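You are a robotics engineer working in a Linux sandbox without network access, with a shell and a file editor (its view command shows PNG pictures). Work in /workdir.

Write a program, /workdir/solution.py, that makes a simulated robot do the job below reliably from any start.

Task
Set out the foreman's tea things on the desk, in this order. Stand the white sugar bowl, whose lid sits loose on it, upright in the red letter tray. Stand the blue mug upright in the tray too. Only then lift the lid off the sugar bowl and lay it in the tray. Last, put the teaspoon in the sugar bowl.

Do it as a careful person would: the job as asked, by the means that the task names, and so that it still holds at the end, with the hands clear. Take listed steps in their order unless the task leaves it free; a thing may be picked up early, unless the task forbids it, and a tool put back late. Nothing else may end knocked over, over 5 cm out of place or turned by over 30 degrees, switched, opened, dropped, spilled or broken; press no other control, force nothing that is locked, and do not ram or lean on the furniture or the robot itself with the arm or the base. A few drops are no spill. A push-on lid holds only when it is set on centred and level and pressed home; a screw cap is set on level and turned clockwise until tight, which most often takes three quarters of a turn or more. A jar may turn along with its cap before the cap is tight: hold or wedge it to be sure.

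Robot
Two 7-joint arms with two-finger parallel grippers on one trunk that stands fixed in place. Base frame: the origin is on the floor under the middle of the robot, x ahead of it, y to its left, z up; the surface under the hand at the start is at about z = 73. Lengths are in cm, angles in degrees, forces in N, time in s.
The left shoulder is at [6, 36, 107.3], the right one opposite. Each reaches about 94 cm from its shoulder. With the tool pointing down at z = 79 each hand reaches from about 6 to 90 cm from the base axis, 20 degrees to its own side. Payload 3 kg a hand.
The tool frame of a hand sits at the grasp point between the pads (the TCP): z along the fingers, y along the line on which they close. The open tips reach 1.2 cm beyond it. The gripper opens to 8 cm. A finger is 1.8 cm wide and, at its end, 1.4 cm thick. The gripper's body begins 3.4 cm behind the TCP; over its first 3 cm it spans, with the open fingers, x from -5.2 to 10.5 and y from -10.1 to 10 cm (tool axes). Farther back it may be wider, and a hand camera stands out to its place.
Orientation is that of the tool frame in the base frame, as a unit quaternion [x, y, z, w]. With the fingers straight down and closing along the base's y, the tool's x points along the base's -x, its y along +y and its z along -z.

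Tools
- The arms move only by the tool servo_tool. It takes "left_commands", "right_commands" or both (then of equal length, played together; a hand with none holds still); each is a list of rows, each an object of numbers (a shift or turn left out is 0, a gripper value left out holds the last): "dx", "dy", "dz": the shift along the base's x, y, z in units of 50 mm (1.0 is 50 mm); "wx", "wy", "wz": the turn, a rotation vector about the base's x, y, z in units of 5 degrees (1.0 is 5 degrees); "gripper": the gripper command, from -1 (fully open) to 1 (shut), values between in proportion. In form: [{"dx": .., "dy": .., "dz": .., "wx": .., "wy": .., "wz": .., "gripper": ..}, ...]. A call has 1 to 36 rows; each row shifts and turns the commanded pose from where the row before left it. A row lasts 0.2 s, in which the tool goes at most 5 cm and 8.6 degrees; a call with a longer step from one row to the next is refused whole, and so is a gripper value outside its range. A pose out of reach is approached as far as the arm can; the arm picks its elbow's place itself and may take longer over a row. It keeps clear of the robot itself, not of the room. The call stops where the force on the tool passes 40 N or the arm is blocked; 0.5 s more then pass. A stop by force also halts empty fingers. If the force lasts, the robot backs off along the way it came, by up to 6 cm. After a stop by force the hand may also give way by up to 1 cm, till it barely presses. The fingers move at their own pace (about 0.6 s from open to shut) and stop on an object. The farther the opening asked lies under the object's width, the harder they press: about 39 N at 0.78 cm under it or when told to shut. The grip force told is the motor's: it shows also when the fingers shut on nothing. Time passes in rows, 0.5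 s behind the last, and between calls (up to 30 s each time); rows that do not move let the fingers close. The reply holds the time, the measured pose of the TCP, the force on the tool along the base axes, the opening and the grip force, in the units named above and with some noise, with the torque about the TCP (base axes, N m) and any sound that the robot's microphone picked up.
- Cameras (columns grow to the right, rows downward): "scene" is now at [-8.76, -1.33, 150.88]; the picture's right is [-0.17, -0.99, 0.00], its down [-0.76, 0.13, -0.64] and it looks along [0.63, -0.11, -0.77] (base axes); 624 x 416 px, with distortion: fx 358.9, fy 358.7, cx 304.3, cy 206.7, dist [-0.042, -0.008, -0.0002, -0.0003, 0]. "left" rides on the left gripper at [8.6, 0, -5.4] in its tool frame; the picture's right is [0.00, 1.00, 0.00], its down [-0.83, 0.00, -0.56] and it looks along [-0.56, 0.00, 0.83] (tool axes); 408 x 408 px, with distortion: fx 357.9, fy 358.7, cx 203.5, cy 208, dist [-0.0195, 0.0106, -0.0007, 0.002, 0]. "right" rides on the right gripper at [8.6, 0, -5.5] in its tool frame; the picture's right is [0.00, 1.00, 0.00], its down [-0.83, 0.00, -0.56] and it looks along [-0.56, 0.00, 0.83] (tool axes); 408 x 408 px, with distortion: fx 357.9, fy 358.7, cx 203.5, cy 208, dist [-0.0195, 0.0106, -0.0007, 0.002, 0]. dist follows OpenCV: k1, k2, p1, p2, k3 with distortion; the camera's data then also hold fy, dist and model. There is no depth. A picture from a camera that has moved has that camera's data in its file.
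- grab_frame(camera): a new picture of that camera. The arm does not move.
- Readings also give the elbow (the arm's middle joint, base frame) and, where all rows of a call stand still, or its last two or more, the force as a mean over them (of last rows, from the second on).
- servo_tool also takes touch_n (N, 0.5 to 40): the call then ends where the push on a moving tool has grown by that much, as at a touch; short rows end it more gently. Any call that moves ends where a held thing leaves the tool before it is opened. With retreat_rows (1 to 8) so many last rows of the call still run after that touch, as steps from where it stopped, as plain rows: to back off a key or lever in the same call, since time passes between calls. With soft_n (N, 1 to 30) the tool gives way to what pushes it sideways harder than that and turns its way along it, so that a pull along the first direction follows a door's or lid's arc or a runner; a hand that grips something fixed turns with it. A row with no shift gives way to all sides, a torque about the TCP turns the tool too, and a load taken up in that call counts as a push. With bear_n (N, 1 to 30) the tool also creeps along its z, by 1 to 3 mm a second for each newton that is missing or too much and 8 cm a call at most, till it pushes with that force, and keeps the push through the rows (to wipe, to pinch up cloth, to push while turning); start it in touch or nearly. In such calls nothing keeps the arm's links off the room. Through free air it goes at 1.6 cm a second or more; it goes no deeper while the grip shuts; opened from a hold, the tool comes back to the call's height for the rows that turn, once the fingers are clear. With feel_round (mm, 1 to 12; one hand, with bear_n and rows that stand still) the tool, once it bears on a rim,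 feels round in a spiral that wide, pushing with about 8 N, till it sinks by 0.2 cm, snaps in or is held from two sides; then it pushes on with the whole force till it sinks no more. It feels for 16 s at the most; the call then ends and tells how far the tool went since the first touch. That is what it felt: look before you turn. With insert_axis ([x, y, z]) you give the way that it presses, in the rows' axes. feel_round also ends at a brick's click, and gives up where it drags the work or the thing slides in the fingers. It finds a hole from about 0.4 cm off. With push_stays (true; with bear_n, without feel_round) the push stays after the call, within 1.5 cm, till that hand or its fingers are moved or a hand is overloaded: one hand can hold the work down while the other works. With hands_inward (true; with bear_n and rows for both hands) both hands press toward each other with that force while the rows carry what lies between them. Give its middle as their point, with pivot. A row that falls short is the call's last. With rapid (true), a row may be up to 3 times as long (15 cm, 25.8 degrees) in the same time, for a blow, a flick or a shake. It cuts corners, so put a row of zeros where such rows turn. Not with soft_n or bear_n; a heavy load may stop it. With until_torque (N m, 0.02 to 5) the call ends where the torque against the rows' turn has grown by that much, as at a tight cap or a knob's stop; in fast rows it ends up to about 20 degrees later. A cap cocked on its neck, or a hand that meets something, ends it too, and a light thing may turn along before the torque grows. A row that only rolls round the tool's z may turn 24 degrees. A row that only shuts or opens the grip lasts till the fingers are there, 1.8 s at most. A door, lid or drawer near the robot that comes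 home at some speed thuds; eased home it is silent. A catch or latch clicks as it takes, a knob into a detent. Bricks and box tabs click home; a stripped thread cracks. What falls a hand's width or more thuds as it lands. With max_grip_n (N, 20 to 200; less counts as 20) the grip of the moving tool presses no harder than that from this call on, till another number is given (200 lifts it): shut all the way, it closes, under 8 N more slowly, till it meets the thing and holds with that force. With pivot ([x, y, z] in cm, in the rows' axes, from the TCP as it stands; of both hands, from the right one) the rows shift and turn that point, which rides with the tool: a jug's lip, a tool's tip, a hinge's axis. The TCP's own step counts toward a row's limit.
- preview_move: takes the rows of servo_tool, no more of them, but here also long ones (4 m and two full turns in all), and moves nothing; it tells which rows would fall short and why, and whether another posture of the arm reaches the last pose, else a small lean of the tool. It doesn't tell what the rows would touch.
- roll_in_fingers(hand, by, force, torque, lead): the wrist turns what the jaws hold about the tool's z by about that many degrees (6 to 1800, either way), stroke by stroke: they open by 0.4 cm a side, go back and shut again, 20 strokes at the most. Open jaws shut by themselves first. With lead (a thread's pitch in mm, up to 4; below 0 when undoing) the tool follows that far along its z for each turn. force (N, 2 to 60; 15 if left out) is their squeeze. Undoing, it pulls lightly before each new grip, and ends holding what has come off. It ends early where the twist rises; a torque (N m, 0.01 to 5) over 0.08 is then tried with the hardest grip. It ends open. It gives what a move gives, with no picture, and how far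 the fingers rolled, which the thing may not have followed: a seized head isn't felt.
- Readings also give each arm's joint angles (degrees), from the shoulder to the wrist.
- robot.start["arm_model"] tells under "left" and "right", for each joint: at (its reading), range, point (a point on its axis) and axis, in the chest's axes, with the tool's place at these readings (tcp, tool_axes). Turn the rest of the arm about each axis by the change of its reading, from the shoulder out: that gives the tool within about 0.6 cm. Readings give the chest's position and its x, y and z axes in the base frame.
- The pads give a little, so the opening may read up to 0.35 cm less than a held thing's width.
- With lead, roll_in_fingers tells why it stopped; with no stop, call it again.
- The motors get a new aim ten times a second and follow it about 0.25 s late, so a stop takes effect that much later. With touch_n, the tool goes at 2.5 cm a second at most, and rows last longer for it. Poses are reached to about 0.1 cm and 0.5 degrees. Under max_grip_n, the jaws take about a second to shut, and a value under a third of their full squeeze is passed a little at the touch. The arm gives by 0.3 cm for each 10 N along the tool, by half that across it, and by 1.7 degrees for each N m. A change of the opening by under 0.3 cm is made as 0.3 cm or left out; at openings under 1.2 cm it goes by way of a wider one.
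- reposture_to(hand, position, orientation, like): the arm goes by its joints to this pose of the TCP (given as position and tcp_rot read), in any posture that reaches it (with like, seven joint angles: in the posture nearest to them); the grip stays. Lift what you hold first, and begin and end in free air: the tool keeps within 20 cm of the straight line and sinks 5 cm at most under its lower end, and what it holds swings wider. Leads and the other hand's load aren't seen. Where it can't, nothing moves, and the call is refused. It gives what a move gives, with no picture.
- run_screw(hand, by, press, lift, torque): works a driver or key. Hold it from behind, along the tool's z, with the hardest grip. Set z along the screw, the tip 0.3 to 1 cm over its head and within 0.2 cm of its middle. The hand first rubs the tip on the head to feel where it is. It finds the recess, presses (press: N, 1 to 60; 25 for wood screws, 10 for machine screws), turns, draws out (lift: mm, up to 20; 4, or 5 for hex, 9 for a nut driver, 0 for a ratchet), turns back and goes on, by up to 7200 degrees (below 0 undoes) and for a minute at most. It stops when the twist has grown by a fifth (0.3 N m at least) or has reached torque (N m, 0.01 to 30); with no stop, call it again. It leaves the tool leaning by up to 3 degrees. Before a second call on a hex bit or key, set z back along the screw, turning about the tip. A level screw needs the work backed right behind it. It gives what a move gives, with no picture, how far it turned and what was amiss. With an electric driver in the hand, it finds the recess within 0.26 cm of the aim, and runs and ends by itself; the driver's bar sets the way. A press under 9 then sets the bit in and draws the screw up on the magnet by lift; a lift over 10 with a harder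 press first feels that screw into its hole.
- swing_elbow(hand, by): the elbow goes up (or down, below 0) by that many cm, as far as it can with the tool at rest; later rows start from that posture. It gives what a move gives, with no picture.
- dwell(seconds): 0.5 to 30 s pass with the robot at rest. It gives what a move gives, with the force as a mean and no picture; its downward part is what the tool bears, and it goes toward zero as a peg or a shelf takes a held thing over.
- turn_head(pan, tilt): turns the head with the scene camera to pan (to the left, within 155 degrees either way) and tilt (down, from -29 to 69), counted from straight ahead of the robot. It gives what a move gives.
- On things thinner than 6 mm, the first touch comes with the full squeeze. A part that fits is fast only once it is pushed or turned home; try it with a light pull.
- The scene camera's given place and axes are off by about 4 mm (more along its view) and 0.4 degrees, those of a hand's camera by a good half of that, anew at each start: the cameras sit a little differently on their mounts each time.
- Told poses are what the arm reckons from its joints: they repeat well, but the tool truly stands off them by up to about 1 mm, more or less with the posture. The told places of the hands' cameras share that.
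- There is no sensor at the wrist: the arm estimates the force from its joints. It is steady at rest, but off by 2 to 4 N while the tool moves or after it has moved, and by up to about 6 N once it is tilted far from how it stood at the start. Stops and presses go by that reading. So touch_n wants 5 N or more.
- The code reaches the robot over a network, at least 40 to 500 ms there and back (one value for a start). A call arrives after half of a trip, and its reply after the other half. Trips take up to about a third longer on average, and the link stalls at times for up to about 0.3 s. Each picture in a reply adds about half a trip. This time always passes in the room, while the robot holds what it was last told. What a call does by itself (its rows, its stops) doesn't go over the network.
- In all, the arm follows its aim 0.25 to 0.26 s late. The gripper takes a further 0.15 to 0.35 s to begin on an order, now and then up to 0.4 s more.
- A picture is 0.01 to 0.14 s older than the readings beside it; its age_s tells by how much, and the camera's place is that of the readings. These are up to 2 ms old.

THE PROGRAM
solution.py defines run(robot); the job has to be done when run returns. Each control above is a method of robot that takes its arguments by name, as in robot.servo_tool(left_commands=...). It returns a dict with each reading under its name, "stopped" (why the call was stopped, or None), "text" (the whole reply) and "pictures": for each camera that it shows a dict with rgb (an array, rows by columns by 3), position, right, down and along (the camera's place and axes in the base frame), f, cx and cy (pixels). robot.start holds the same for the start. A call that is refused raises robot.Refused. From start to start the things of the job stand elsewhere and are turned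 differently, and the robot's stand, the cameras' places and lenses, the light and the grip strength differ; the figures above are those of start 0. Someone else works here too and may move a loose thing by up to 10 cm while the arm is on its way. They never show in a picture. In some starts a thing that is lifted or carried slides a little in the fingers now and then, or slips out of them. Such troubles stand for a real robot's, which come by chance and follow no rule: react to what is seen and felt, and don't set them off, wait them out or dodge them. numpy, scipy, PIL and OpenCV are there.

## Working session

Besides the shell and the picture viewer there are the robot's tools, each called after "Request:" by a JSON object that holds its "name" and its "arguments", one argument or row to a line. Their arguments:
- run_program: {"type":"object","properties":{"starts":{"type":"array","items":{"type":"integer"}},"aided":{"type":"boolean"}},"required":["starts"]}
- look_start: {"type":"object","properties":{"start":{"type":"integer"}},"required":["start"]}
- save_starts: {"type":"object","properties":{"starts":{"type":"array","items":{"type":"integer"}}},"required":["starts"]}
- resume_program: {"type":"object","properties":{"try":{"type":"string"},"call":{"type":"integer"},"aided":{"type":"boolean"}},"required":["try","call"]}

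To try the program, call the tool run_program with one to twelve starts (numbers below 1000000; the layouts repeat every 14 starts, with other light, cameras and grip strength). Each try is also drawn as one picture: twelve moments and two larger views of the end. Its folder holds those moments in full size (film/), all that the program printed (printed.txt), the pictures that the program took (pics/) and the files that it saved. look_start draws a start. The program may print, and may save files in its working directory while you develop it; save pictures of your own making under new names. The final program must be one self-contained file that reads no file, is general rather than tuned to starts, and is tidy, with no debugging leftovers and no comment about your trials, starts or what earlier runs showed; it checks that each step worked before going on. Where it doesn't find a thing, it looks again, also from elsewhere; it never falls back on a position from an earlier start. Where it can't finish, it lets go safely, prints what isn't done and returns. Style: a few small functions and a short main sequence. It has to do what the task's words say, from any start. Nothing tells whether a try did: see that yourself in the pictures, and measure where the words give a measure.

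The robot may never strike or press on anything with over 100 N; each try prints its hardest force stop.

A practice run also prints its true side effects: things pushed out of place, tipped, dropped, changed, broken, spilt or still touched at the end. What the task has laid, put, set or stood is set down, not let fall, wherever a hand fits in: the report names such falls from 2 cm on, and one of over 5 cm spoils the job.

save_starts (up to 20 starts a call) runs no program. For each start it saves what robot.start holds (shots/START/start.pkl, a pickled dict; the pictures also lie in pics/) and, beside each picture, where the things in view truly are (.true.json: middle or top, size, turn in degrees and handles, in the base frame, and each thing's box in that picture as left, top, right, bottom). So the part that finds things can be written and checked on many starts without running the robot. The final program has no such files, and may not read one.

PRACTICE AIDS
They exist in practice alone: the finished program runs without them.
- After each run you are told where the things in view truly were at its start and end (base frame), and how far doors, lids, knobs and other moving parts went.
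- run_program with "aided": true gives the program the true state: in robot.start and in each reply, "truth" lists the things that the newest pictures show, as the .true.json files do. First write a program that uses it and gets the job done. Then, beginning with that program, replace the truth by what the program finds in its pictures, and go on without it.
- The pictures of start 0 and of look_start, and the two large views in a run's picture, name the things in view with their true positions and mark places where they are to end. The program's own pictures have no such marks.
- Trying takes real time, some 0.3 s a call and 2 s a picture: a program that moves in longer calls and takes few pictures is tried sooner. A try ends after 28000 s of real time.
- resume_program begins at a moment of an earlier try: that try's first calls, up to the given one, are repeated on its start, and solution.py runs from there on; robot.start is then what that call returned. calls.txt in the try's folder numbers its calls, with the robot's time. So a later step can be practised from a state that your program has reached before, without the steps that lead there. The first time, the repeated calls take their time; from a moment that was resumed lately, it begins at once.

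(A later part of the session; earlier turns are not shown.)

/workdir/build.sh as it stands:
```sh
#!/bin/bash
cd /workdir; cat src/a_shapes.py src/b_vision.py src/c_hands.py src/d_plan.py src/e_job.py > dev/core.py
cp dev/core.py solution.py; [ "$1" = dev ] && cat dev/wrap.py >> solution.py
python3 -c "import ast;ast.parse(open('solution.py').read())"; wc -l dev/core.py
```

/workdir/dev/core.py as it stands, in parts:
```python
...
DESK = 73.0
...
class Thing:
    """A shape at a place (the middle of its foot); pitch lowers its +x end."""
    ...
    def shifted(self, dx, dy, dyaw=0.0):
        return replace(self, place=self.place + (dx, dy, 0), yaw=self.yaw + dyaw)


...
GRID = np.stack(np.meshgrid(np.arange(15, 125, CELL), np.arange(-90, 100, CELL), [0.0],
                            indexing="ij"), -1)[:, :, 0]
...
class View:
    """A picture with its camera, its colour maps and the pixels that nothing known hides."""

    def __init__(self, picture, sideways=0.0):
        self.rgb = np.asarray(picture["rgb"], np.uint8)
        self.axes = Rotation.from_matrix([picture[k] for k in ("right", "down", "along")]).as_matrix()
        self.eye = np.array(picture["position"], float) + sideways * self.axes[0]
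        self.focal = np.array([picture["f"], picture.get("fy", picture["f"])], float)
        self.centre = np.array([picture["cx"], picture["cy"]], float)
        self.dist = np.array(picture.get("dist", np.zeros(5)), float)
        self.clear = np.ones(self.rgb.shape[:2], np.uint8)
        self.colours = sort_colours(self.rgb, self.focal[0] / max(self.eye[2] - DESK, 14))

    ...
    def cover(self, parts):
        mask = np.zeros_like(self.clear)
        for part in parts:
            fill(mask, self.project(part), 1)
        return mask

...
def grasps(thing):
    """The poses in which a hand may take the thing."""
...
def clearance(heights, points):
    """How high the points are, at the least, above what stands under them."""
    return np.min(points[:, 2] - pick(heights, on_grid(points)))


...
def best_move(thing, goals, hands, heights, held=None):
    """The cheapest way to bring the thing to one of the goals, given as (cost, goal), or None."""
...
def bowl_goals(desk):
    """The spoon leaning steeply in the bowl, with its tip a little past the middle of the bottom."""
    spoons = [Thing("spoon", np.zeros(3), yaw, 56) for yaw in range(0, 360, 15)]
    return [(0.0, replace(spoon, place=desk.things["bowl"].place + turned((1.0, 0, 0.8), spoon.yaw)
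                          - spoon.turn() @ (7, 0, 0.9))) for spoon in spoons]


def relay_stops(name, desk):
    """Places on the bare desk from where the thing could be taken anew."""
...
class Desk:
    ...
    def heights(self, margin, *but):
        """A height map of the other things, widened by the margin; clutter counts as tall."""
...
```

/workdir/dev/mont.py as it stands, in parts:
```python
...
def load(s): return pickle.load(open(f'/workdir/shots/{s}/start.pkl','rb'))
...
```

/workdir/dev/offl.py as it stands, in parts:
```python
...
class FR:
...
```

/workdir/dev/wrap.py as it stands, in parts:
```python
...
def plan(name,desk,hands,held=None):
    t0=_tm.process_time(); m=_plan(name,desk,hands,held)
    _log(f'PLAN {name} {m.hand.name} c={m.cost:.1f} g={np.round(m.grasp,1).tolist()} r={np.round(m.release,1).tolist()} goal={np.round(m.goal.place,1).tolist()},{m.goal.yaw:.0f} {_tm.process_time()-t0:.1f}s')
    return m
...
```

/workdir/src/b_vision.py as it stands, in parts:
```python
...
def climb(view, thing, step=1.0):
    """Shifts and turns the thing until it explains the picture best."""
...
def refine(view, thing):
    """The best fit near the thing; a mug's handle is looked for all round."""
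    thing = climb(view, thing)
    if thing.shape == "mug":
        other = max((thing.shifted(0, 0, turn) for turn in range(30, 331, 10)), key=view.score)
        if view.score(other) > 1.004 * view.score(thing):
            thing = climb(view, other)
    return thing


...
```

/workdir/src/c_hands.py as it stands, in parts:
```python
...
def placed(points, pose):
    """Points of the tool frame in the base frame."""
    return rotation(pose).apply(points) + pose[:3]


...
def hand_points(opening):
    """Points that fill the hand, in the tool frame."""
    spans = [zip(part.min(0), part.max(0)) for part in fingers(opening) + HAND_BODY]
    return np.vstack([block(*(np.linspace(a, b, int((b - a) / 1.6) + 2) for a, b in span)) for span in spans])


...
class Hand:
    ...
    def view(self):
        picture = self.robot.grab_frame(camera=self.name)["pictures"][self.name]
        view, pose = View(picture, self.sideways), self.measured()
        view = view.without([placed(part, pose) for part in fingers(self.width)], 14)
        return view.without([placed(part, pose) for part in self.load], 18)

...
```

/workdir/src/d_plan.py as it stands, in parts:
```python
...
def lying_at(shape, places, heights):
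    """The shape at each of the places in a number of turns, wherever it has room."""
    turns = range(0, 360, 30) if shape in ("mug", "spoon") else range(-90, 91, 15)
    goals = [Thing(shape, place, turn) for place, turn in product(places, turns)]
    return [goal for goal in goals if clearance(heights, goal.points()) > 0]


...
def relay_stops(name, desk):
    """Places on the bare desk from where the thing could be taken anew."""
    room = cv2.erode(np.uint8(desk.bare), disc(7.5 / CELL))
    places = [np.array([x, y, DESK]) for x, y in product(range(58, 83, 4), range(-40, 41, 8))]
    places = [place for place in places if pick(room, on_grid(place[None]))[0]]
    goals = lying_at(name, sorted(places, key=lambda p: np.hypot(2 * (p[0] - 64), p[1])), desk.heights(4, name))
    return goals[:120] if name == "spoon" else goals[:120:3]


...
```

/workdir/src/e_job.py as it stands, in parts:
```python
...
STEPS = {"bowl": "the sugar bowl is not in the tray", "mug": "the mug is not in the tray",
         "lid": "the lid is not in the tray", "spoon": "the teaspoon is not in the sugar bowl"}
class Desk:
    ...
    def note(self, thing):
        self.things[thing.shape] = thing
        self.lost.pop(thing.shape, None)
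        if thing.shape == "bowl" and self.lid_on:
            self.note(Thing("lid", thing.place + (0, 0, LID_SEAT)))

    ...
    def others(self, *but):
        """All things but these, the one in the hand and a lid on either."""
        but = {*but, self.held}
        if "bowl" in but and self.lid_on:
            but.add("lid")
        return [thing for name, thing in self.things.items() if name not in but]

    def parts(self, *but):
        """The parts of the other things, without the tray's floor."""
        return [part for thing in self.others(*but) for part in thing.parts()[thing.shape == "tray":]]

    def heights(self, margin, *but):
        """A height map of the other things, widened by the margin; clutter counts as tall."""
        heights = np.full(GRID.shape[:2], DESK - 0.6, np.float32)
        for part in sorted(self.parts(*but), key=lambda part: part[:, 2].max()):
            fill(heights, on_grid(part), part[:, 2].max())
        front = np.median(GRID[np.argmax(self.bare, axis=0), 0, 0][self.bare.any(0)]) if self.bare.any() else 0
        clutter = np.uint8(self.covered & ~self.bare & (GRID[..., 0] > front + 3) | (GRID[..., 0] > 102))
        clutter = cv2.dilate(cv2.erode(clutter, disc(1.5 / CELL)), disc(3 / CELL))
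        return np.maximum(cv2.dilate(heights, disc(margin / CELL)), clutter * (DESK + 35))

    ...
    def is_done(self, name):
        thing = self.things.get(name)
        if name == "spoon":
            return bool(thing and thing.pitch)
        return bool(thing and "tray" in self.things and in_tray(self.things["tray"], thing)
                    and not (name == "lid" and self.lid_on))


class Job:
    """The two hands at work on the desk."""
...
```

View /workdir/dev/v.png

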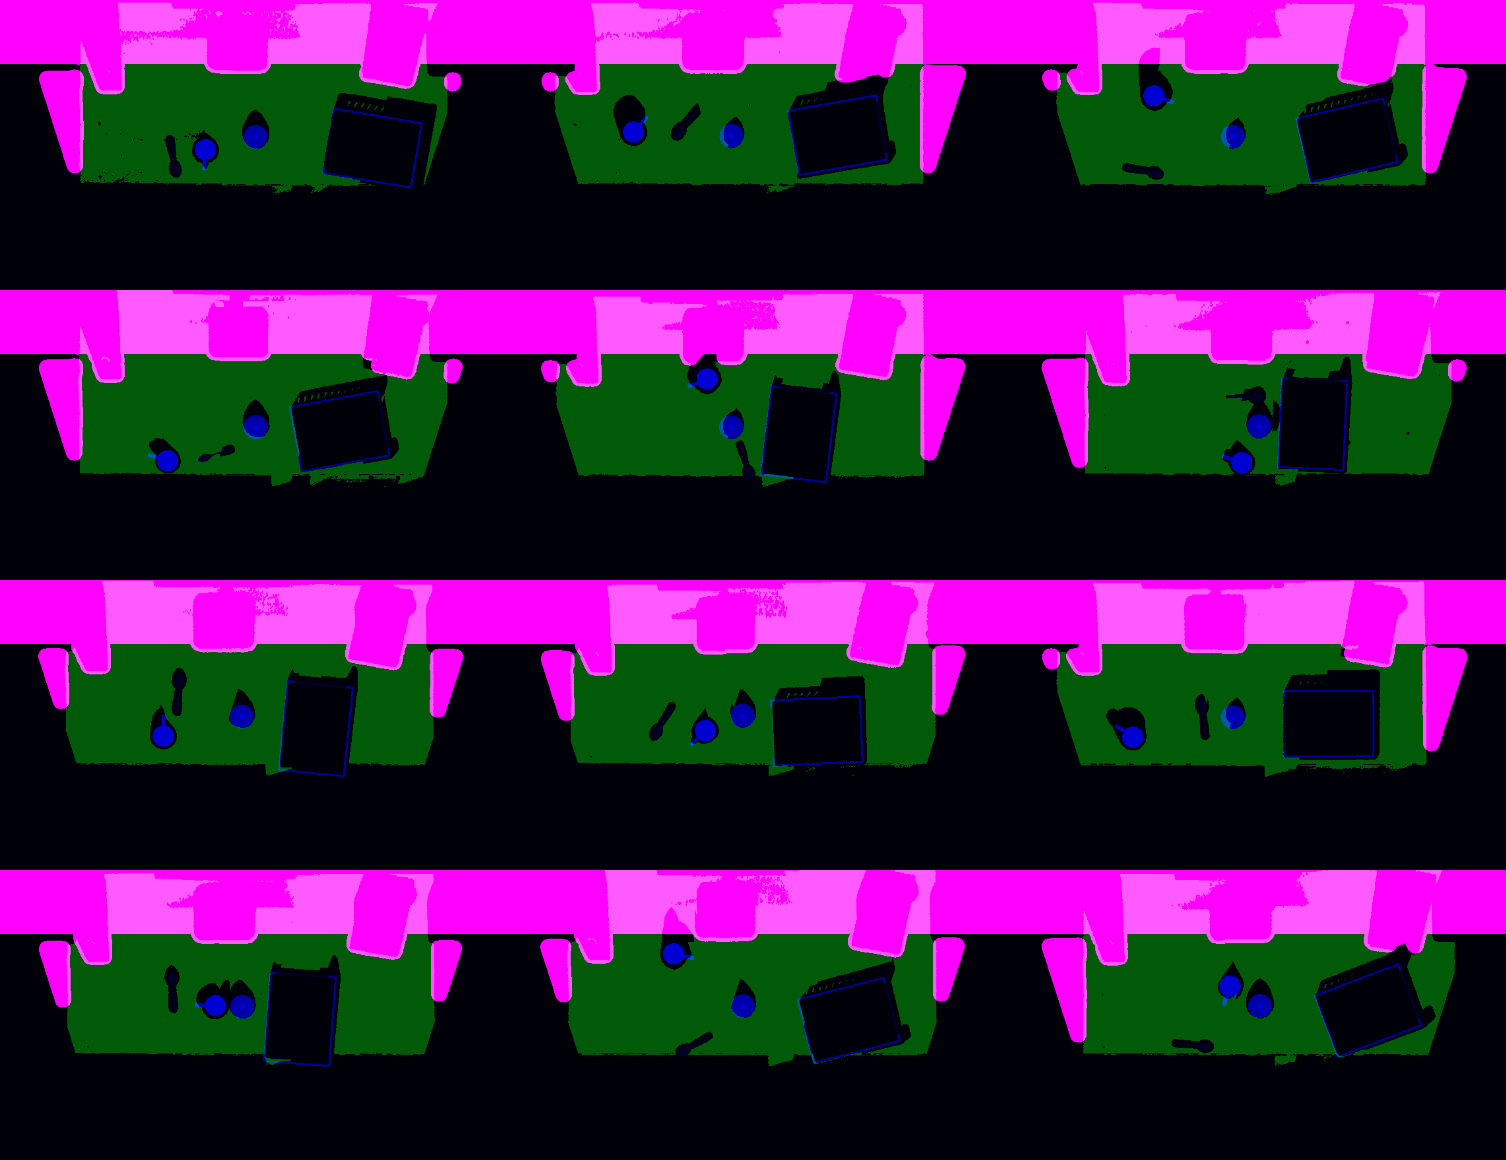

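```bash
cd /workdir; python3 - <<'E'
s=open('src/e_job.py').read()
s=s.replace('''        """The parts of the other things, without the tray's floor."""
        return [part for thing in self.others(*but) for part in thing.parts()[thing.shape == "tray":]]
''','''        """The parts of the other things; of the tray only its walls, with the open side closed."""
        return [part for thing in self.others(*but) for part in
                (thing.parts()[1:4] + thing.shifted(0, 0, 180).parts()[3:4] if thing.shape == "tray" else thing.parts())]
''')
open('src/e_job.py','w').write(s)
s=open('src/b_vision.py').read()
s=s.replace('''    """The best fit near the thing; a mug's handle is looked for all round."""
    thing = climb(view, thing)
    if thing.shape == "mug":
        other = max((thing.shifted(0, 0, turn) for turn in range(30, 331, 10)), key=view.score)
''','''    """The best fit near the thing; the mug's handle and the tray's opening are looked for all round."""
    thing = climb(view, thing)
    turns = {"mug": range(30, 331, 10), "tray": [180]}.get(thing.shape)
    if turns:
        other = max((thing.shifted(0, 0, turn) for turn in turns), key=view.score)
''')
open('src/b_vision.py','w').write(s)
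E
./build.sh dev
cat > dev/offp.py <<'E'
from offl import *
def sim(d,verbose=True):
    job=Job(FR()); job.desk=d; tot=[]
    for name in STEPS:
        for k in range(4):
            t0=time.time()
            try: m=plan(name,d,job.hands.values())
            except Mishap as e: print('   FAIL',name,e); return None
            if verbose: print(f'   {name:5s} {m.hand.name:5s} c={m.cost:4.1f} g={np.round(m.grasp).astype(int).tolist()} r={np.round(m.release).astype(int).tolist()} {time.time()-t0:.1f}s')
            d.lid_on&=name!='lid'; d.note(m.goal); tot.append((name,m.cost))
            if d.is_done(name): break
        else: print('   LOOP',name); return None
    return tot
if __name__=='__main__':
    for s in map(int,sys.argv[1:]):
        d=pickle.load(open(f'/workdir/dev/desk{s}.pkl','rb')); print(s); sim(d)
E
cd dev; python3 offp.py 0 1 2 3 4 5 6 7 8 9 10 11
```

```text
834 dev/core.py
0
   bowl  right c= 2.0 g=[73, 3, 79, 30, 10, 0] r=[75, -33, 80, 30, 10, 0] 0.2s
   mug   right c= 5.1 g=[70, 19, 81, 30, 25, 0] r=[74, -55, 82, 34, 25, 0] 2.0s
   lid   right c= 0.9 g=[76, -33, 83, 30, 0, 0] r=[63, -38, 77, 30, 0, 0] 0.1s
   spoon left  c=10.7 g=[67, 35, 74, -170, 0, 0] r=[65, -6, 74, -60, 0, 0] 0.8s
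   spoon right c= 3.7 g=[65, -6, 74, 120, -30, 0] r=[75, -29, 82, 105, 26, 0] 0.0s
1
   bowl  right c= 4.7 g=[73, 13, 79, 45, 20, 0] r=[77, -17, 80, 45, 20, 0] 0.2s
   mug   left  c= 4.6 g=[71, 48, 81, -60, 15, 0] r=[63, -19, 82, -78, 15, 0] 0.1s
   lid   right c= 1.2 g=[77, -17, 83, 60, 0, 0] r=[72, -34, 77, 60, 0, 0] 0.2s
   spoon left  c=11.9 g=[80, 29, 74, -39, 0, 0] r=[64, 1, 74, -210, 0, 0] 0.6s
   spoon right c= 3.9 g=[64, 1, 74, 150, -30, 0] r=[79, -14, 82, 60, 26, 0] 0.0s
2
   bowl  right c= 4.7 g=[73, 13, 79, 45, 20, 0] r=[75, -20, 80, 60, 20, 0] 0.2s
   mug   left  c= 7.9 g=[88, 47, 81, 0, 25, 0] r=[63, -19, 82, 19, 25, 0] 2.8s
   lid   right c= 0.6 g=[75, -19, 83, 45, 0, 0] r=[76, -35, 77, 45, 0, 0] 0.2s
   spoon left  c= 9.6 g=[60, 49, 74, -101, 0, 0] r=[64, 1, 74, -30, 0, 0] 1.2s
   spoon right c= 3.8 g=[64, 1, 74, 150, -30, 0] r=[74, -16, 82, 105, 26, 0] 0.0s
3
   bowl  right c= 2.0 g=[73, 3, 79, 30, 10, 0] r=[75, -19, 80, 45, 10, 0] 0.2s
   mug   left  c= 4.9 g=[63, 34, 81, 60, 15, 0] r=[61, -21, 82, -72, 15, 0] 0.1s
   lid   right c= 0.6 g=[75, -18, 83, 45, 0, 0] r=[67, -36, 77, 45, 0, 0] 0.2s
   spoon right c= 6.0 g=[63, 16, 74, 108, 22, 0] r=[77, -22, 82, 120, -34, 0] 1.2s
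4
   bowl  left  c= 1.4 g=[73, 13, 79, -120, 0, 0] r=[61, -11, 80, -135, 0, 0] 0.2s
   mug   left  c=10.2 g=[88, 21, 81, -60, 25, 0] r=[69, -10, 82, -22, 25, 0] 2.4s
   lid   right c= 1.2 g=[61, -11, 83, 75, 0, 0] r=[76, -19, 77, 75, 0, 0] 0.1s
   spoon right c=18.6 g=[59, 8, 75, 17, 0, -20] r=[66, -39, 75, -60, 0, -20] 1.2s
   spoon right c= 4.1 g=[67, -42, 74, 120, 22, 0] r=[63, -15, 82, 120, -34, 0] 0.0s
5
   bowl  right c= 2.7 g=[73, 3, 79, 75, 20, 0] r=[65, -11, 80, 135, 20, 0] 0.1s
   mug   right c= 1.7 g=[56, 11, 81, 60, 15, 0] r=[80, -21, 82, 49, 15, 0] 0.1s
   lid   right c= 1.3 g=[65, -11, 83, 120, 0, 0] r=[68, -23, 77, 120, 0, 0] 0.2s
   spoon left  c=21.0 g=[84, 11, 75, -91, 0, 20] r=[77, 26, 75, -60, 0, 20] 1.0s
   spoon left  c= 4.5 g=[77, 26, 74, -60, 22, 0] r=[68, -10, 82, -165, -34, 0] 0.0s
6
   bowl  left  c= 2.2 g=[73, 8, 79, -15, 10, 0] r=[59, -19, 80, -15, 10, 0] 0.1s
   mug   left  c= 6.4 g=[62, 39, 81, -105, 15, 0] r=[66, -13, 82, -105, 15, 0] 0.4s
   lid   right c= 1.0 g=[59, -19, 83, 75, 0, 0] r=[74, -26, 77, 75, 0, 0] 0.1s
   spoon left  c= 6.1 g=[79, 33, 74, -4, 22, 0] r=[63, -18, 82, -165, -34, 0] 0.2s
7
   bowl  left  c= 2.4 g=[73, 9, 79, -30, 10, 0] r=[67, -10, 80, -75, 10, 0] 0.1s
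   mug   right c= 5.3 g=[68, 19, 81, 15, 25, 0] r=[76, -31, 82, 60, 25, 0] 0.1s
   lid   right c= 2.8 g=[67, -10, 83, 0, 10, 0] r=[62, -22, 77, 0, 10, 0] 0.1s
   spoon left  c= 7.0 g=[73, 38, 74, -30, -30, 0] r=[71, -12, 82, -30, 26, 0] 0.1s
8
   bowl  left  c= 4.5 g=[73, 14, 79, -75, 20, 0] r=[70, -13, 80, -75, 20, 0] 0.2s
   mug   left  c= 6.3 g=[62, 50, 81, -75, 0, 0] r=[60, 5, 81, -40, 0, 0] 0.6s
   mug   right c= 0.6 g=[58, 9, 81, 75, 0, 0] r=[61, -32, 81, 75, 0, 0] 0.1s
   lid   right c= 1.8 g=[70, -14, 83, 120, 0, 0] r=[76, -29, 77, 165, 0, 0] 0.1s
   spoon left  c= 9.4 g=[73, 24, 74, 6, 0, 0] r=[62, 8, 74, -30, 0, 0] 0.3s
   spoon right c= 3.7 g=[60, 9, 74, 150, -30, 0] r=[68, -11, 82, 135, 26, 0] 0.0s
9
   bowl  left  c= 2.3 g=[73, 8, 79, 45, 10, 0] r=[59, -13, 80, -15, 10, 0] 0.1s
   mug   left  c= 4.7 g=[72, 15, 81, -30, 0, 0] r=[66, -7, 81, -118, 0, 0] 0.1s
   lid   right c= 1.0 g=[59, -13, 83, 75, 0, 0] r=[74, -20, 77, 75, 0, 0] 0.1s
   spoon left  c= 6.8 g=[77, 34, 74, 2, 22, 0] r=[62, -11, 82, -150, -34, 0] 0.4s
10
   bowl  right c= 3.1 g=[73, 8, 79, 30, 20, 0] r=[71, -21, 80, 60, 20, 0] 0.1s
   mug   left  c=10.1 g=[93, 39, 81, 0, 25, 0] r=[59, -20, 82, 12, 25, 0] 1.9s
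   lid   right c= 0.6 g=[71, -21, 83, 45, 0, 0] r=[72, -37, 77, 45, 0, 0] 0.1s
   FAIL spoon there is no room for the hand
11
   bowl  right c= 2.1 g=[73, 3, 79, 45, 20, 0] r=[73, -27, 80, 60, 20, 0] 0.1s
   mug   left  c= 7.3 g=[78, 12, 81, -45, 15, 0] r=[63, -6, 81, -116, 15, 0] 1.9s
   mug   right c= 0.6 g=[69, -11, 81, 45, 0, 0] r=[73, -52, 81, 45, 0, 0] 0.1s
   lid   right c= 1.4 g=[73, -27, 83, -15, 0, 0] r=[63, -31, 77, -15, 0, 0] 0.1s
   spoon left  c= 9.9 g=[59, 30, 74, -96, 0, 0] r=[65, -6, 74, -60, 0, 0] 0.8s
   spoon right c= 3.6 g=[65, -6, 74, 120, -30, 0] r=[71, -24, 82, 120, 26, 0] 0.0s
```

```bash
cd /workdir/dev; cat > /tmp/t.py <<'E'
import sys; sys.path.insert(0,'/workdir/dev')
from offp import *
d=pickle.load(open(f'/workdir/dev/desk10.pkl','rb')); sim(d)
print(d.things); job=Job(FR()); H=job.hands.values()
st=relay_stops('spoon',d); print(len(st),{tuple(s.place) for s in st})
h=d.heights(1.5,'spoon'); g=bowl_goals(d)
print(sum(best_move(s,g,H,h) is not None for s in st))
print([round(clearance(h,placed(hand_points(2.6),p)),2) for p in grasps(d.things['spoon'])])
E
python3 /tmp/t.py
```

```text
   bowl  right c= 3.1 g=[73, 8, 79, 30, 20, 0] r=[71, -21, 80, 60, 20, 0] 0.1s
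   mug   left  c=10.1 g=[93, 39, 81, 0, 25, 0] r=[59, -20, 82, 12, 25, 0] 1.8s
   lid   right c= 0.6 g=[71, -21, 83, 45, 0, 0] r=[72, -37, 77, 45, 0, 0] 0.1s
   FAIL spoon there is no room for the hand
{'mug': Thing(shape='mug', place=array([ 60.37539732, -23.49286389,  73.4       ]), yaw=270, pitch=0.0), 'spoon': Thing(shape='spoon', place=array([58.5625 , 27.34375, 73.     ]), yaw=np.float64(120.25), pitch=0.0), 'bowl': Thing(shape='bowl', place=array([ 70.84886608, -20.8572516 ,  73.4       ]), yaw=30, pitch=0.0), 'lid': Thing(shape='lid', place=array([ 72.32842411, -36.57128698,  73.4       ]), yaw=0, pitch=0.0), 'tray': Thing(shape='tray', place=array([ 67.95489818, -31.48480775,  73.        ]), yaw=np.float64(14.125), pitch=0.0)}
120 {(np.float64(78.0), np.float64(40.0), np.float64(73.0)), (np.float64(78.0), np.float64(24.0), np.float64(73.0)), (np.float64(82.0), np.float64(24.0), np.float64(73.0)), (np.float64(82.0), np.float64(-8.0), np.float64(73.0)), (np.float64(66.0), np.float64(40.0), np.float64(73.0)), (np.float64(70.0), np.float64(32.0), np.float64(73.0)), (np.float64(74.0), np.float64(32.0), np.float64(73.0)), (np.float64(78.0), np.float64(32.0), np.float64(73.0)), (np.float64(70.0), np.float64(40.0), np.float64(73.0)), (np.float64(74.0), np.float64(40.0), np.float64(73.0)), (np.float64(74.0), np.float64(24.0), np.float64(73.0))}
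0
[np.float64(0.6), np.float64(0.6), np.float64(0.6), np.float64(0.6), np.float64(0.43), np.float64(0.43), np.float64(0.6), np.float64(0.43), np.float64(0.43), np.float64(0.6), np.float64(0.43), np.float64(0.43), np.float64(0.6), np.float64(0.43), np.float64(0.43)]
```

```bash
cd /workdir; python3 - <<'E'
s=open('src/e_job.py').read()
s=s.replace('''        front = np.median(GRID[np.argmax(self.bare, axis=0), 0, 0][self.bare.any(0)]) if self.bare.any() else 0
        clutter = np.uint8(self.covered & ~self.bare & (GRID[..., 0] > front + 3) | (GRID[..., 0] > 102))
''','''        clutter = np.uint8(self.covered & ~self.bare & (GRID[..., 0] > self.front() + 3) | (GRID[..., 0] > 102))
''')
s=s.replace('''    def heights(self''','''    def front(self):
        """The x of the desk's front edge."""
        return np.median(GRID[np.argmax(self.bare, axis=0), 0, 0][self.bare.any(0)]) if self.bare.any() else 0

    def heights(self''')
open('src/e_job.py','w').write(s)
s=open('src/d_plan.py').read()
a=s.index('    room = cv2.erode');b=s.index('    return goals[:120] if')
s=s[:a]+'''    spots = sorted(product((9, 15, 21), range(-42, 43, 7)), key=lambda spot: np.hypot(2 * spot[0] - 18, spot[1]))
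    goals = lying_at(name, [np.array([desk.front() + x, y, DESK]) for x, y in spots], desk.heights(4, name))
'''+s[b:]
s=s.replace('return goals[:120] if name == "spoon" else goals[:120:3]','return goals[:150] if name == "spoon" else goals[:100:5]')
open('src/d_plan.py','w').write(s)
E
./build.sh dev; cd dev; python3 offp.py 0 1 2 3 4 5 6 7 8 9 10 11 | grep -E "^[0-9]|spoon|FAIL"
```

```text
835 dev/core.py
0
   spoon left  c= 9.8 g=[65, 34, 74, 10, 0, 0] r=[64, 0, 74, -60, 0, 0] 1.0s
   spoon right c= 4.0 g=[66, -2, 74, 120, 22, 0] r=[77, -36, 82, 105, -34, 0] 0.0s
1
   spoon left  c=10.2 g=[78, 30, 74, -39, 0, 0] r=[64, 7, 74, -90, 0, 0] 1.0s
   spoon right c= 4.2 g=[64, 5, 74, 90, 22, 0] r=[80, -20, 82, 135, -34, 0] 0.0s
2
   spoon left  c= 9.4 g=[60, 46, 74, -101, 0, 0] r=[64, 0, 74, -60, 0, 0] 1.0s
   spoon right c= 3.7 g=[63, 2, 74, 120, -30, 0] r=[74, -16, 82, 105, 26, 0] 0.0s
3
   spoon right c= 6.0 g=[63, 16, 74, 108, 22, 0] r=[77, -22, 82, 120, -34, 0] 1.0s
4
   spoon left  c=18.9 g=[62, 9, 75, 17, 0, -20] r=[65, 26, 75, -60, 0, -20] 1.0s
   spoon left  c= 3.6 g=[65, 26, 74, -60, -30, 0] r=[62, -15, 82, -75, 26, 0] 0.0s
5
   spoon left  c=20.9 g=[84, 11, 75, -91, 0, 20] r=[75, 16, 75, -60, 0, 20] 1.0s
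   spoon left  c= 4.5 g=[75, 16, 74, -60, 22, 0] r=[68, -10, 82, -165, -34, 0] 0.0s
6
   spoon left  c= 6.1 g=[79, 33, 74, -4, 22, 0] r=[63, -18, 82, -165, -34, 0] 1.0s
7
   spoon left  c= 7.0 g=[73, 38, 74, -30, -30, 0] r=[71, -12, 82, -30, 26, 0] 1.0s
8
   spoon left  c= 9.4 g=[73, 24, 74, 6, 0, 0] r=[64, 7, 74, -30, 0, 0] 1.0s
   spoon right c= 3.7 g=[61, 8, 74, 150, -30, 0] r=[68, -11, 82, 135, 26, 0] 0.0s
9
   spoon left  c= 6.8 g=[77, 34, 74, 2, 22, 0] r=[62, -11, 82, -150, -34, 0] 1.0s
10
   spoon left  c= 9.6 g=[60, 26, 74, -60, 0, 0] r=[64, 5, 74, -90, 0, 0] 1.1s
   spoon right c= 3.9 g=[64, 5, 74, 90, 22, 0] r=[71, -25, 82, 90, -34, 0] 0.0s
11
   spoon left  c= 9.4 g=[58, 28, 74, -96, 0, 0] r=[64, 0, 74, -60, 0, 0] 1.0s
   spoon right c= 3.7 g=[63, 2, 74, 120, -30, 0] r=[71, -24, 82, 120, 26, 0] 0.0s
```

Request:
{"name": "run_program", "arguments": {
  "starts": [0,6,9],
  "aided": true
}}

```text
start 0: the program ran to its end; ended at 231 s after 117 calls; force stops 0; side effects: none; picture: runs/007_start0/film.png
truly, at the start (base frame, cm): sugar bowl middle [73.0, 3.0, 76.2], turned 180.0 degrees; card tray top [68.6, -41.1, 73.4], turned 170.0 degrees; mug middle [66.2, 22.2, 77.7], turned 176.0 degrees; sugar bowl lid middle [73.0, 3.0, 80.6], turned 180.0 degrees; teaspoon middle [65.2, 34.4, 73.7], turned -170.0 degrees; letter tray middle [68.6, -41.1, 76.2], turned 170.0 degrees
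truly, at the end (base frame, cm): sugar bowl middle [75.4, -32.8, 76.6], turned 180.0 degrees; card tray top [68.6, -41.1, 73.4], turned 170.0 degrees; mug middle [62.8, 0.7, 77.7], turned 150.0 degrees; sugar bowl lid middle [75.4, -32.9, 81.0], turned 179.0 degrees; teaspoon middle [65.2, 34.4, 73.7], turned -170.0 degrees
truly, parts that move: monitor power button slides from 0 (shut) to 2 (open) mm: -0 at the start, -0 to -0 on the way, -0 at the end; top foremans desk drawer slides from 0 (shut) to 525 (open) mm: 0 at the start, 0 to 0 on the way, 0 at the end; middle foremans desk drawer slides from 0 (shut) to 525 (open) mm: 0 at the start, 0 to 0 on the way, 0 at the end
mug: the fingers missed it
mug: the mug is not to be seen
mug: the mug is not to be seen
mug: the mug is not to be seen
mug: the mug is not to be seen
mug: the mug is not to be seen
mug: the mug is not to be seen
Not done: the mug is not in the tray
Not done: the lid is not in the tray
Not done: the teaspoon is not in the sugar bowl

start 6: the program ran to its end; ended at 221 s after 94 calls; force stops 0; side effects: none; picture: runs/007_start6/film.png
truly, at the start (base frame, cm): sugar bowl middle [73.0, 8.0, 76.2], turned 180.0 degrees; card tray top [69.2, -20.1, 73.4], turned 85.0 degrees; mug middle [67.3, 37.7, 77.7], turned -2.0 degrees; sugar bowl lid middle [73.0, 8.0, 80.6], turned -180.0 degrees; teaspoon middle [81.6, 32.2, 73.7], turned -5.0 degrees; letter tray middle [69.2, -20.1, 76.2], turned 85.0 degrees
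truly, at the end (base frame, cm): sugar bowl middle [59.0, -18.8, 76.6], turned -179.0 degrees; card tray top [69.2, -20.1, 73.4], turned 85.0 degrees; mug middle [65.8, 7.0, 77.7], turned 0.0 degrees; sugar bowl lid middle [59.0, -18.8, 81.0], turned -179.0 degrees; teaspoon middle [81.6, 32.2, 73.7], turned -5.0 degrees
truly, parts that move: monitor power button slides from 0 (shut) to 2 (open) mm: -0 at the start, -0 to -0 on the way, -0 at the end; top foremans desk drawer slides from 0 (shut) to 525 (open) mm: 0 at the start, 0 to 0 on the way, 0 at the end
mug: the mug is not to be seen
mug: the mug is not to be seen
mug: the mug is not to be seen
mug: the mug is not to be seen
mug: the mug is not to be seen
mug: the mug is not to be seen
mug: the mug is not to be seen
Not done: the mug is not in the tray
Not done: the lid is not in the tray
Not done: the teaspoon is not in the sugar bowl

start 9: the program ran to its end; ended at 92 s after 48 calls; force stops 0; side effects: none; picture: runs/007_start9/film.png
truly, at the start (base frame, cm): sugar bowl middle [73.0, 8.0, 76.2], turned 180.0 degrees; card tray top [69.0, -13.8, 73.4], turned 86.0 degrees; mug middle [73.4, 20.1, 77.7], turned 86.0 degrees; sugar bowl lid middle [73.0, 8.0, 80.6], turned 180.0 degrees; teaspoon middle [79.0, 34.8, 73.7], turned 3.0 degrees; letter tray middle [69.0, -13.8, 76.2], turned 86.0 degrees
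truly, at the end (base frame, cm): sugar bowl middle [73.0, 8.0, 76.2], turned 180.0 degrees; card tray top [69.0, -13.8, 73.4], turned 86.0 degrees; mug middle [73.4, 20.1, 77.7], turned 86.0 degrees; sugar bowl lid middle [73.0, 8.0, 80.6], turned 180.0 degrees; teaspoon middle [79.0, 34.8, 73.7], turned 3.0 degrees
truly, parts that move: monitor power button slides from 0 (shut) to 2 (open) mm: -0 at the start, -0 to -0 on the way, -0 at the end
bowl: the bowl is not to be seen
bowl: the bowl is not to be seen
bowl: the bowl is not to be seen
bowl: the bowl is not to be seen
bowl: the bowl is not to be seen
bowl: the bowl is not to be seen
bowl: the bowl is not to be seen
bowl: the bowl is not to be seen
Not done: the sugar bowl is not in the tray
Not done: the mug is not in the tray
Not done: the lid is not in the tray
Not done: the teaspoon is not in the sugar bowl
```

```bash
cd /workdir; cat > dev/lg.sh <<'E'
#!/bin/bash
# compact log view
cut -c1-${2:-230} runs/$1/log.txt | sed -e 's/ j=\[.*\]//' -e 's/, /,/g'
E
chmod +x dev/lg.sh; dev/lg.sh 007_start0 | sed -n 1,75p; grep -E "CAL|LOOK" runs/007_start9/log.txt | head -12 | cut -c1-220
cat > dev/vv.py <<'E'
import sys,pickle
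sys.path.insert(0,'/workdir/dev')
from core import *
def load(run,n):
    d=pickle.load(open(f'/workdir/runs/{run}/v{int(n):02d}.pkl','rb'))
    v=View(d['pic'],d['sideways']); v.clear=np.unpackbits(d['clear']).reshape(408,408); return v,d
if __name__=='__main__':
    ims=[]; col=sys.argv[1]
    for a in sys.argv[2:]:
        run,ns=a.split(':')
        for n in ns.split(','):
            v,d=load(run,n); im=v.rgb.copy(); im[v.clear==0]=im[v.clear==0]*.6
            for k,t in d['after'].items():
                c,_=cv2.findContours(v.cover(Thing(*t).parts()),0,1); cv2.drawContours(im,c,-1,(0,255,0),1)
            cv2.putText(im,f'{run[4:]}:{n}',(5,15),0,.5,(255,255,0),1); ims.append(im)
            for c in col.split(',') if col!='-' else []: ims.append(np.dstack([np.uint8((v.colours[c]+1)*127)]*3))
    nc=min(4,len(ims))
    while len(ims)%nc: ims.append(ims[0]*0)
    cv2.imwrite('/workdir/dev/v.png',np.vstack([np.hstack(ims[i:i+nc]) for i in range(0,len(ims),nc)])[...,::-1])
E
```

```text
  2.2 l n=4  [59.38,24.71,103.85,-0.11,-0.0,-0.0] F=[-0.2,0.1,-0.2] w=0.0  
  4.5 l n=4  [59.38,24.71,103.85,-0.11,-0.0,-0.0] F=[-0.3,0.2,-0.2] w=7.97  
CAL left 0.076
  6.6 r n=4  [54.89,-24.01,101.46,-0.11,-0.0,-0.0] F=[0.3,0.1,-0.2] w=0.0  
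  8.7 r n=4  [54.89,-24.01,101.46,-0.11,-0.0,-0.0] F=[0.3,0.2,-0.3] w=8.01  
CAL right -0.057
  11.0 r n=8  [34.94,-48.0,108.02,-0.11,-0.0,0.11] F=[0.2,-0.7,-0.5] w=8.01  
  13.0 l n=7  [54.0,45.04,115.96,-0.11,0.0,-0.11] F=[1.7,-2.1,-2.1] w=7.97  
LOOK 1 2.5s | spoon q0.96 e=[0.03,0.07,0.0] -0 | mug q0.92 e=[-0.06,-0.0,0.0] -2 lost ['tray','bowl','lid']
  17.9 l n=8  [54.03,14.96,115.9,0.0,-0.11,0.23] F=[1.0,-1.4,1.8] w=7.97  
LOOK 2 0.7s | bowl q1.00 e=[0.25,-0.16,0.0] | mug q0.87 e=[-0.02,0.09,0.0] 1 | spoon q0.98 e=[0.08,-0.05,0.0] 0 lost ['tray']
  22.0 l n=10  [35.03,47.95,107.97,0.0,-0.0,0.0] F=[1.1,-1.7,0.5] w=7.97  
  24.8 r n=11  [54.02,-9.96,116.18,-0.11,-0.11,-0.11] F=[0.2,-0.3,0.1] w=8.01  
LOOK 3 0.6s | bowl q0.97 e=[-0.03,0.12,0.0] lost ['tray']
  27.4 r n=7  [53.91,-35.1,116.04,0.0,-0.0,0.23] F=[-0.3,-0.9,-0.1] w=8.01  
LOOK 4 0.5s | tray q0.96 e=[0.21,-0.17,0.0] 1 lost []
PLAN bowl right c=2.0 g=[72.8,3.0,79.4,30.0,10.0,0.0] r=[75.5,-32.8,79.8,30.0,10.0,0.0] goal=[75.7,-32.7,73.4],0 0.1s
  32.3 r n=13  [70.57,1.52,88.61,30.14,9.85,-0.04] F=[-0.8,-0.9,-0.4] w=8.01  
LOOK 5 0.1s | bowl q0.90 e=[0.12,0.06,0.0] lost []
PLAN bowl right c=1.8 g=[72.9,3.0,79.4,30.0,10.0,0.0] r=[75.5,-32.8,79.8,30.0,10.0,0.0] goal=[75.7,-32.7,73.4],0 0.1s
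  34.4 r n=2  [70.73,1.57,84.58,30.14,9.85,-0.04] F=[-1.0,0.7,-0.5] w=8.01  
LOOK 6 0.1s | bowl q0.86 e=[0.31,0.25,0.0] lost []
PLAN bowl right c=1.9 g=[73.1,3.1,79.4,30.0,10.0,0.0] r=[75.5,-32.8,79.8,30.0,10.0,0.0] goal=[75.7,-32.7,73.4],0 0.1s
  35.5 r n=1  [70.82,1.74,84.57,30.14,9.85,-0.04] F=[-0.9,2.2,-1.5] w=8.01  
  38.1 r n=10 T [70.85,1.83,79.97,30.14,9.85,-0.04] F=[0.1,0.6,0.8] w=8.01  
  39.7 r n=5  [73.06,3.05,79.88,30.14,9.74,-0.01] F=[-1.0,0.7,-1.4] w=8.01  
  41.4 r n=6 T [73.14,3.02,79.27,30.14,9.85,-0.04] F=[-0.5,0.1,1.9] w=8.01  
  43.2 r n=4  [73.14,3.04,79.19,30.25,9.85,-0.05] F=[-0.3,0.3,0.5] w=7.91  
  44.4 r n=3  [73.1,3.07,80.69,30.25,9.85,-0.05] F=[-0.3,-0.1,-3.3] w=7.91  
PLAN bowl right c=0.9 g=[73.1,3.1,79.4,30.0,10.0,0.0] r=[75.5,-32.8,79.8,30.0,10.0,0.0] goal=[75.7,-32.7,73.4],0 0.0s
  48.1 r n=16  [75.5,-32.73,87.52,30.25,9.85,-0.05] F=[-0.9,1.6,-3.0] w=7.91  
LOOK 7 0.1s lost []
PLAN bowl right c=0.3 g=[73.1,3.1,79.4,30.0,10.0,0.0] r=[75.5,-32.8,79.8,30.0,10.0,0.0] goal=[75.7,-32.7,73.4],0 0.0s
  51.8 r n=14 T [75.53,-32.7,80.65,30.25,9.85,-0.05] F=[-1.2,-1.4,-3.5] w=7.91  
RELEASE bowl {'name': 'sugar bowl','centre': [75.4,-32.8,77.7],'size': [8.9,8.9,6.5],'yaw': 180.0,'tilt': 0,'foot_top_z': [74.5,81.0]}
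  53.1 r n=4  [75.52,-32.71,80.65,30.25,9.85,-0.05] F=[-0.6,-1.3,-1.0] w=8.01  
  54.7 r n=5  [73.26,-34.07,81.02,30.14,9.96,-0.07] F=[1.2,0.2,-0.6] w=8.01  
  56.0 r n=4  [73.24,-34.08,87.97,30.25,9.85,-0.05] F=[-0.2,-1.1,-0.4] w=8.01  
  57.8 r n=6  [70.65,-32.87,98.25,2.75,-0.11,0.0] F=[-1.1,-1.4,-2.1] w=8.01  
LOOK 8 0.1s | bowl q0.98 e=[0.08,-0.06,0.0] lost []
PLAN mug right c=5.1 g=[69.5,18.7,81.4,30.0,25.0,0.0] r=[74.2,-55.0,81.8,32.8,25.0,0.0] goal=[72.6,-51.6,73.4],180 1.1s
  63.3 r n=14  [69.48,18.65,90.67,30.18,24.85,0.36] F=[-0.3,0.1,-0.2] w=8.01  
  65.8 r n=4  [69.43,18.68,90.63,30.3,25.25,-0.01] F=[-1.7,0.0,-0.4] w=3.59  
LOOK 9 0.1s lost []
PLAN mug right c=4.5 g=[69.5,18.7,81.4,30.0,25.0,0.0] r=[74.2,-55.0,81.8,32.8,25.0,0.0] goal=[72.6,-51.6,73.4],180 0.1s
  67.1 r n=2  [69.43,18.72,86.68,30.3,24.84,-0.15] F=[-0.9,-0.9,0.2] w=3.59  
LOOK 10 0.1s lost []
PLAN mug right c=4.5 g=[69.5,18.7,81.4,30.0,25.0,0.0] r=[74.2,-55.0,81.8,32.8,25.0,0.0] goal=[72.6,-51.6,73.4],180 0.1s
  70.2 r n=11 T [69.42,18.71,81.61,30.3,24.84,-0.15] F=[-0.1,-0.2,0.7] w=3.59  
  72.2 r n=4  [69.42,18.71,81.62,30.3,24.84,-0.15] F=[0.1,-0.2,0.7] w=0.0  
MISHAP <run_path>.Mishap: the fingers missed it
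RELEASE mug {'name': 'mug','centre': [75.7,23.7,77.7],'size': [11.6,7.8,9.5],'yaw': 173.0,'tilt': 0,'foot_top_z': [73.0,82.5],'handles': [[70.3,24.4,78.5]]}
  74.0 r n=4  [69.42,18.71,81.62,30.3,24.84,-0.15] F=[0.1,-0.2,0.7] w=3.6  
  75.3 r n=4  [69.42,18.68,88.65,30.3,24.84,-0.15] F=[0.0,0.9,-3.8] w=3.6  
  79.9 r n=20  [34.94,-47.78,108.19,0.11,0.23,0.46] F=[0.1,-0.1,-1.6] w=3.6  
  83.3 l n=10  [63.23,23.32,98.01,-12.29,0.1,0.13] F=[0.7,-1.5,-0.8] w=7.97  
LOOK 11 0.5s | spoon q0.99 e=[0.08,-0.01,0.0] 0 | mug q0.93 e=[-0.05,0.11,0.0] 1 lost []
PLAN mug left c=6.3 g=[75.7,20.4,80.7,-30.0,0.0,0.0] r=[61.5,-2.2,80.7,-53.9,0.0,0.0] goal=[64.5,0.0,73.0],150 1.6s
  86.9 l n=4  [75.71,20.46,89.82,-29.8,-0.06,0.22] F=[1.2,-0.2,-0.4] w=7.97  
  89.6 l n=4  [75.68,20.31,89.68,-29.8,-0.06,0.22] F=[1.0,0.0,-0.1] w=3.64  
LOOK 12 0.3s | mug q0.89 e=[-0.11,0.14,0.0] 1 lost []
PLAN mug left c=5.7 g=[75.6,20.4,80.7,-30.0,0.0,0.0] r=[61.5,-2.2,80.7,-53.9,0.0,0.0] goal=[64.5,0.0,73.0],150 1.5s
  92.5 l n=2  [75.61,20.33,86.17,-29.8,-0.06,0.22] F=[0.5,-1.4,0.2] w=3.64  
LOOK 13 0.2s | mug q0.87 e=[-0.18,0.11,0.0] -0 lost []
PLAN mug left c=5.7 g=[75.6,20.4,80.7,-30.0,0.0,0.0] r=[61.5,-2.2,80.7,-53.0,0.0,0.0] goal=[64.5,0.0,73.0],150 1.5s
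  95.1 l n=1  [75.62,20.31,86.18,-29.8,-0.06,0.22] F=[0.5,-1.4,0.2] w=3.64  
  97.9 l n=11 T [75.61,20.34,80.7,-29.8,-0.06,0.22] F=[1.1,-1.7,1.4] w=3.64  
  99.8 l n=4  [75.63,20.37,80.73,-29.66,-0.07,0.69] F=[0.4,-1.0,2.2] w=0.48  
  101.0 l n=3  [75.54,20.28,82.07,-29.8,0.06,-0.22] F=[0.6,-0.5,-4.0] w=0.46  
PLAN mug left c=6.3 g=[75.6,20.4,80.7,-30.0,0.0,0.0] r=[61.5,-2.2,80.7,-53.0,0.0,0.0] goal=[64.5,0.0,73.0],150 1.0s
  105.0 l n=12  [61.54,-2.2,82.23,-52.87,0.26,-0.0] F=[-0.2,-2.5,-2.1] w=0.46  
LOOK 14 0.1s lost []
PLAN mug left c=5.7 g=[75.6,20.4,80.7,-30.0,0.0,0.0] r=[61.5,-2.2,80.7,-53.0,0.0,0.0] goal=[64.5,0.0,73.0],150 1.1s
  107.3 l n=2 T [61.51,-2.24,81.24,-52.87,-0.05,0.1] F=[3.3,-1.6,1.4] w=0.46  
  109.2 l n=8 T [61.49,-2.25,80.77,-52.82,-0.05,0.36] F=[0.9,0.3,0.3] w=0.46 STOP stopped in row 7 (left hand): the force on the tool changed by as much 
CAL left 0.082
CAL right 0.057
LOOK 1 2.5s | mug q0.93 e=[0.15, 0.09, 0.0] 3 | spoon q0.88 e=[0.03, -0.02, 0.0] -0 lost ['tray', 'bowl', 'lid']
LOOK 2 0.9s | mug q0.85 e=[0.15, 0.03, 0.0] 0 | spoon q0.88 e=[0.04, -0.24, 0.0] 0 | bowl q0.98 e=[0.41, 0.0, 0.0] lost ['tray']
LOOK 3 0.5s | tray q0.96 e=[0.75, -0.2, 0.0] 0 | bowl q0.97 e=[0.03, 0.16, 0.0] lost []
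LOOK 4 0.1s | tray q0.96 e=[-0.53, 0.11, 0.0] -0 lost []
LOOK 5 0.2s lost ['bowl', 'lid']
LOOK 6 0.2s | mug q0.89 e=[0.12, 0.03, 0.0] 1 | bowl q0.99 e=[0.16, -0.06, 0.0] lost []
LOOK 7 0.2s lost ['bowl', 'lid']
LOOK 8 0.3s | mug q0.89 e=[0.12, -0.0, 0.0] -1 | bowl q1.00 e=[0.19, -0.03, 0.0] lost []
LOOK 9 0.2s lost ['bowl', 'lid']
LOOK 10 0.2s | mug q0.89 e=[0.12, -0.0, 0.0] 0 | bowl q0.99 e=[0.22, -0.03, 0.0] lost []
```

```bash
cd /workdir; grep -E "LOOK" runs/007_start0/log.txt | sed -n 15,18p | cut -c1-200;  grep -E "LOOK|PLAN" runs/007_start6/log.txt | sed -n 5,32p | cut -c1-200; python3 dev/vv.py white 007_start9:5 007_start0:5,6,9,10,16
```

```text
LOOK 15 0.2s | mug q0.89 e=[-0.07, 0.12, 0.0] 0 lost []
LOOK 16 0.7s lost ['mug']
LOOK 17 0.6s lost ['mug']
LOOK 18 0.5s | spoon q0.96 e=[0.04, 0.05, 0.0] -1 lost ['mug']
PLAN bowl left c=2.3 g=[72.8, 8.3, 79.4, -15.0, 10.0, 0.0] r=[59.0, -18.9, 79.8, -15.0, 10.0, 0.0] goal=[59.2, -18.9, 73.4],0 0.1s
LOOK 5 0.1s | bowl q0.99 e=[0.31, 0.0, 0.0] lost []
PLAN bowl left c=2.0 g=[73.1, 8.1, 79.4, -15.0, 10.0, 0.0] r=[59.0, -18.9, 79.8, -15.0, 10.0, 0.0] goal=[59.2, -18.9, 73.4],0 0.1s
LOOK 6 0.1s | bowl q0.95 e=[0.34, 0.0, 0.0] lost []
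PLAN bowl left c=2.0 g=[73.1, 8.1, 79.4, -15.0, 10.0, 0.0] r=[59.0, -18.9, 79.8, -15.0, 10.0, 0.0] goal=[59.2, -18.9, 73.4],0 0.1s
PLAN bowl left c=2.0 g=[73.1, 8.1, 79.4, -15.0, 10.0, 0.0] r=[59.0, -18.9, 79.8, -15.0, 10.0, 0.0] goal=[59.2, -18.9, 73.4],0 0.0s
LOOK 7 0.1s lost []
PLAN bowl left c=1.4 g=[73.1, 8.1, 79.4, -15.0, 10.0, 0.0] r=[59.0, -18.9, 79.8, -15.0, 10.0, 0.0] goal=[59.2, -18.9, 73.4],0 0.0s
LOOK 8 0.1s | bowl q0.99 e=[0.25, -0.19, 0.0] lost []
PLAN mug left c=6.4 g=[62.5, 35.9, 80.7, -60.0, 0.0, 0.0] r=[61.0, 5.2, 80.7, -60.5, 0.0, 0.0] goal=[64.2, 7.0, 73.0],0 1.3s
LOOK 9 0.4s | mug q0.89 e=[0.13, -0.03, 0.0] -1 lost []
PLAN mug left c=5.9 g=[62.3, 35.9, 80.7, -60.0, 0.0, 0.0] r=[61.2, 5.0, 80.7, -56.7, 0.0, 0.0] goal=[64.2, 7.0, 73.0],0 1.6s
LOOK 10 0.2s | mug q0.94 e=[0.13, -0.0, 0.0] 0 lost []
PLAN mug left c=5.8 g=[62.3, 35.9, 80.7, -60.0, 0.0, 0.0] r=[61.1, 5.0, 80.7, -58.1, 0.0, 0.0] goal=[64.2, 7.0, 73.0],0 1.0s
PLAN mug left c=6.4 g=[62.3, 35.9, 80.7, -60.0, 0.0, 0.0] r=[61.1, 5.0, 80.7, -58.1, 0.0, 0.0] goal=[64.2, 7.0, 73.0],0 1.3s
LOOK 11 0.1s lost []
PLAN mug left c=5.8 g=[62.3, 35.9, 80.7, -60.0, 0.0, 0.0] r=[61.1, 5.0, 80.7, -58.1, 0.0, 0.0] goal=[64.2, 7.0, 73.0],0 0.9s
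LOOK 12 0.2s | mug q0.90 e=[0.23, 0.03, 0.0] -1 lost []
PLAN mug right c=0.8 g=[60.9, 8.9, 80.7, 60.0, 0.0, 0.0] r=[74.5, -28.2, 81.1, 120.9, 0.0, 0.0] goal=[77.7, -26.3, 73.4],60 0.1s
LOOK 13 0.6s lost ['mug']
LOOK 14 0.4s | mug q0.90 e=[0.29, -0.09, 0.0] 0 lost []
PLAN mug right c=0.8 g=[61.0, 8.8, 80.7, 60.0, 0.0, 0.0] r=[74.5, -28.1, 81.1, 120.0, 0.0, 0.0] goal=[77.7, -26.3, 73.4],60 0.1s
LOOK 15 0.7s lost ['mug']
LOOK 16 0.4s | mug q0.90 e=[0.23, -0.06, 0.0] 0 lost []
PLAN mug right c=0.8 g=[60.9, 8.8, 80.7, 60.0, 0.0, 0.0] r=[74.5, -28.1, 81.1, 120.0, 0.0, 0.0] goal=[77.7, -26.3, 73.4],60 0.1s
LOOK 17 0.7s lost ['mug']
LOOK 18 0.3s | mug q0.90 e=[0.29, -0.09, 0.0] 0 lost []
PLAN mug right c=0.8 g=[61.0, 8.8, 80.7, 60.0, 0.0, 0.0] r=[74.5, -28.1, 81.1, 120.0, 0.0, 0.0] goal=[77.7, -26.3, 73.4],60 0.1s
```

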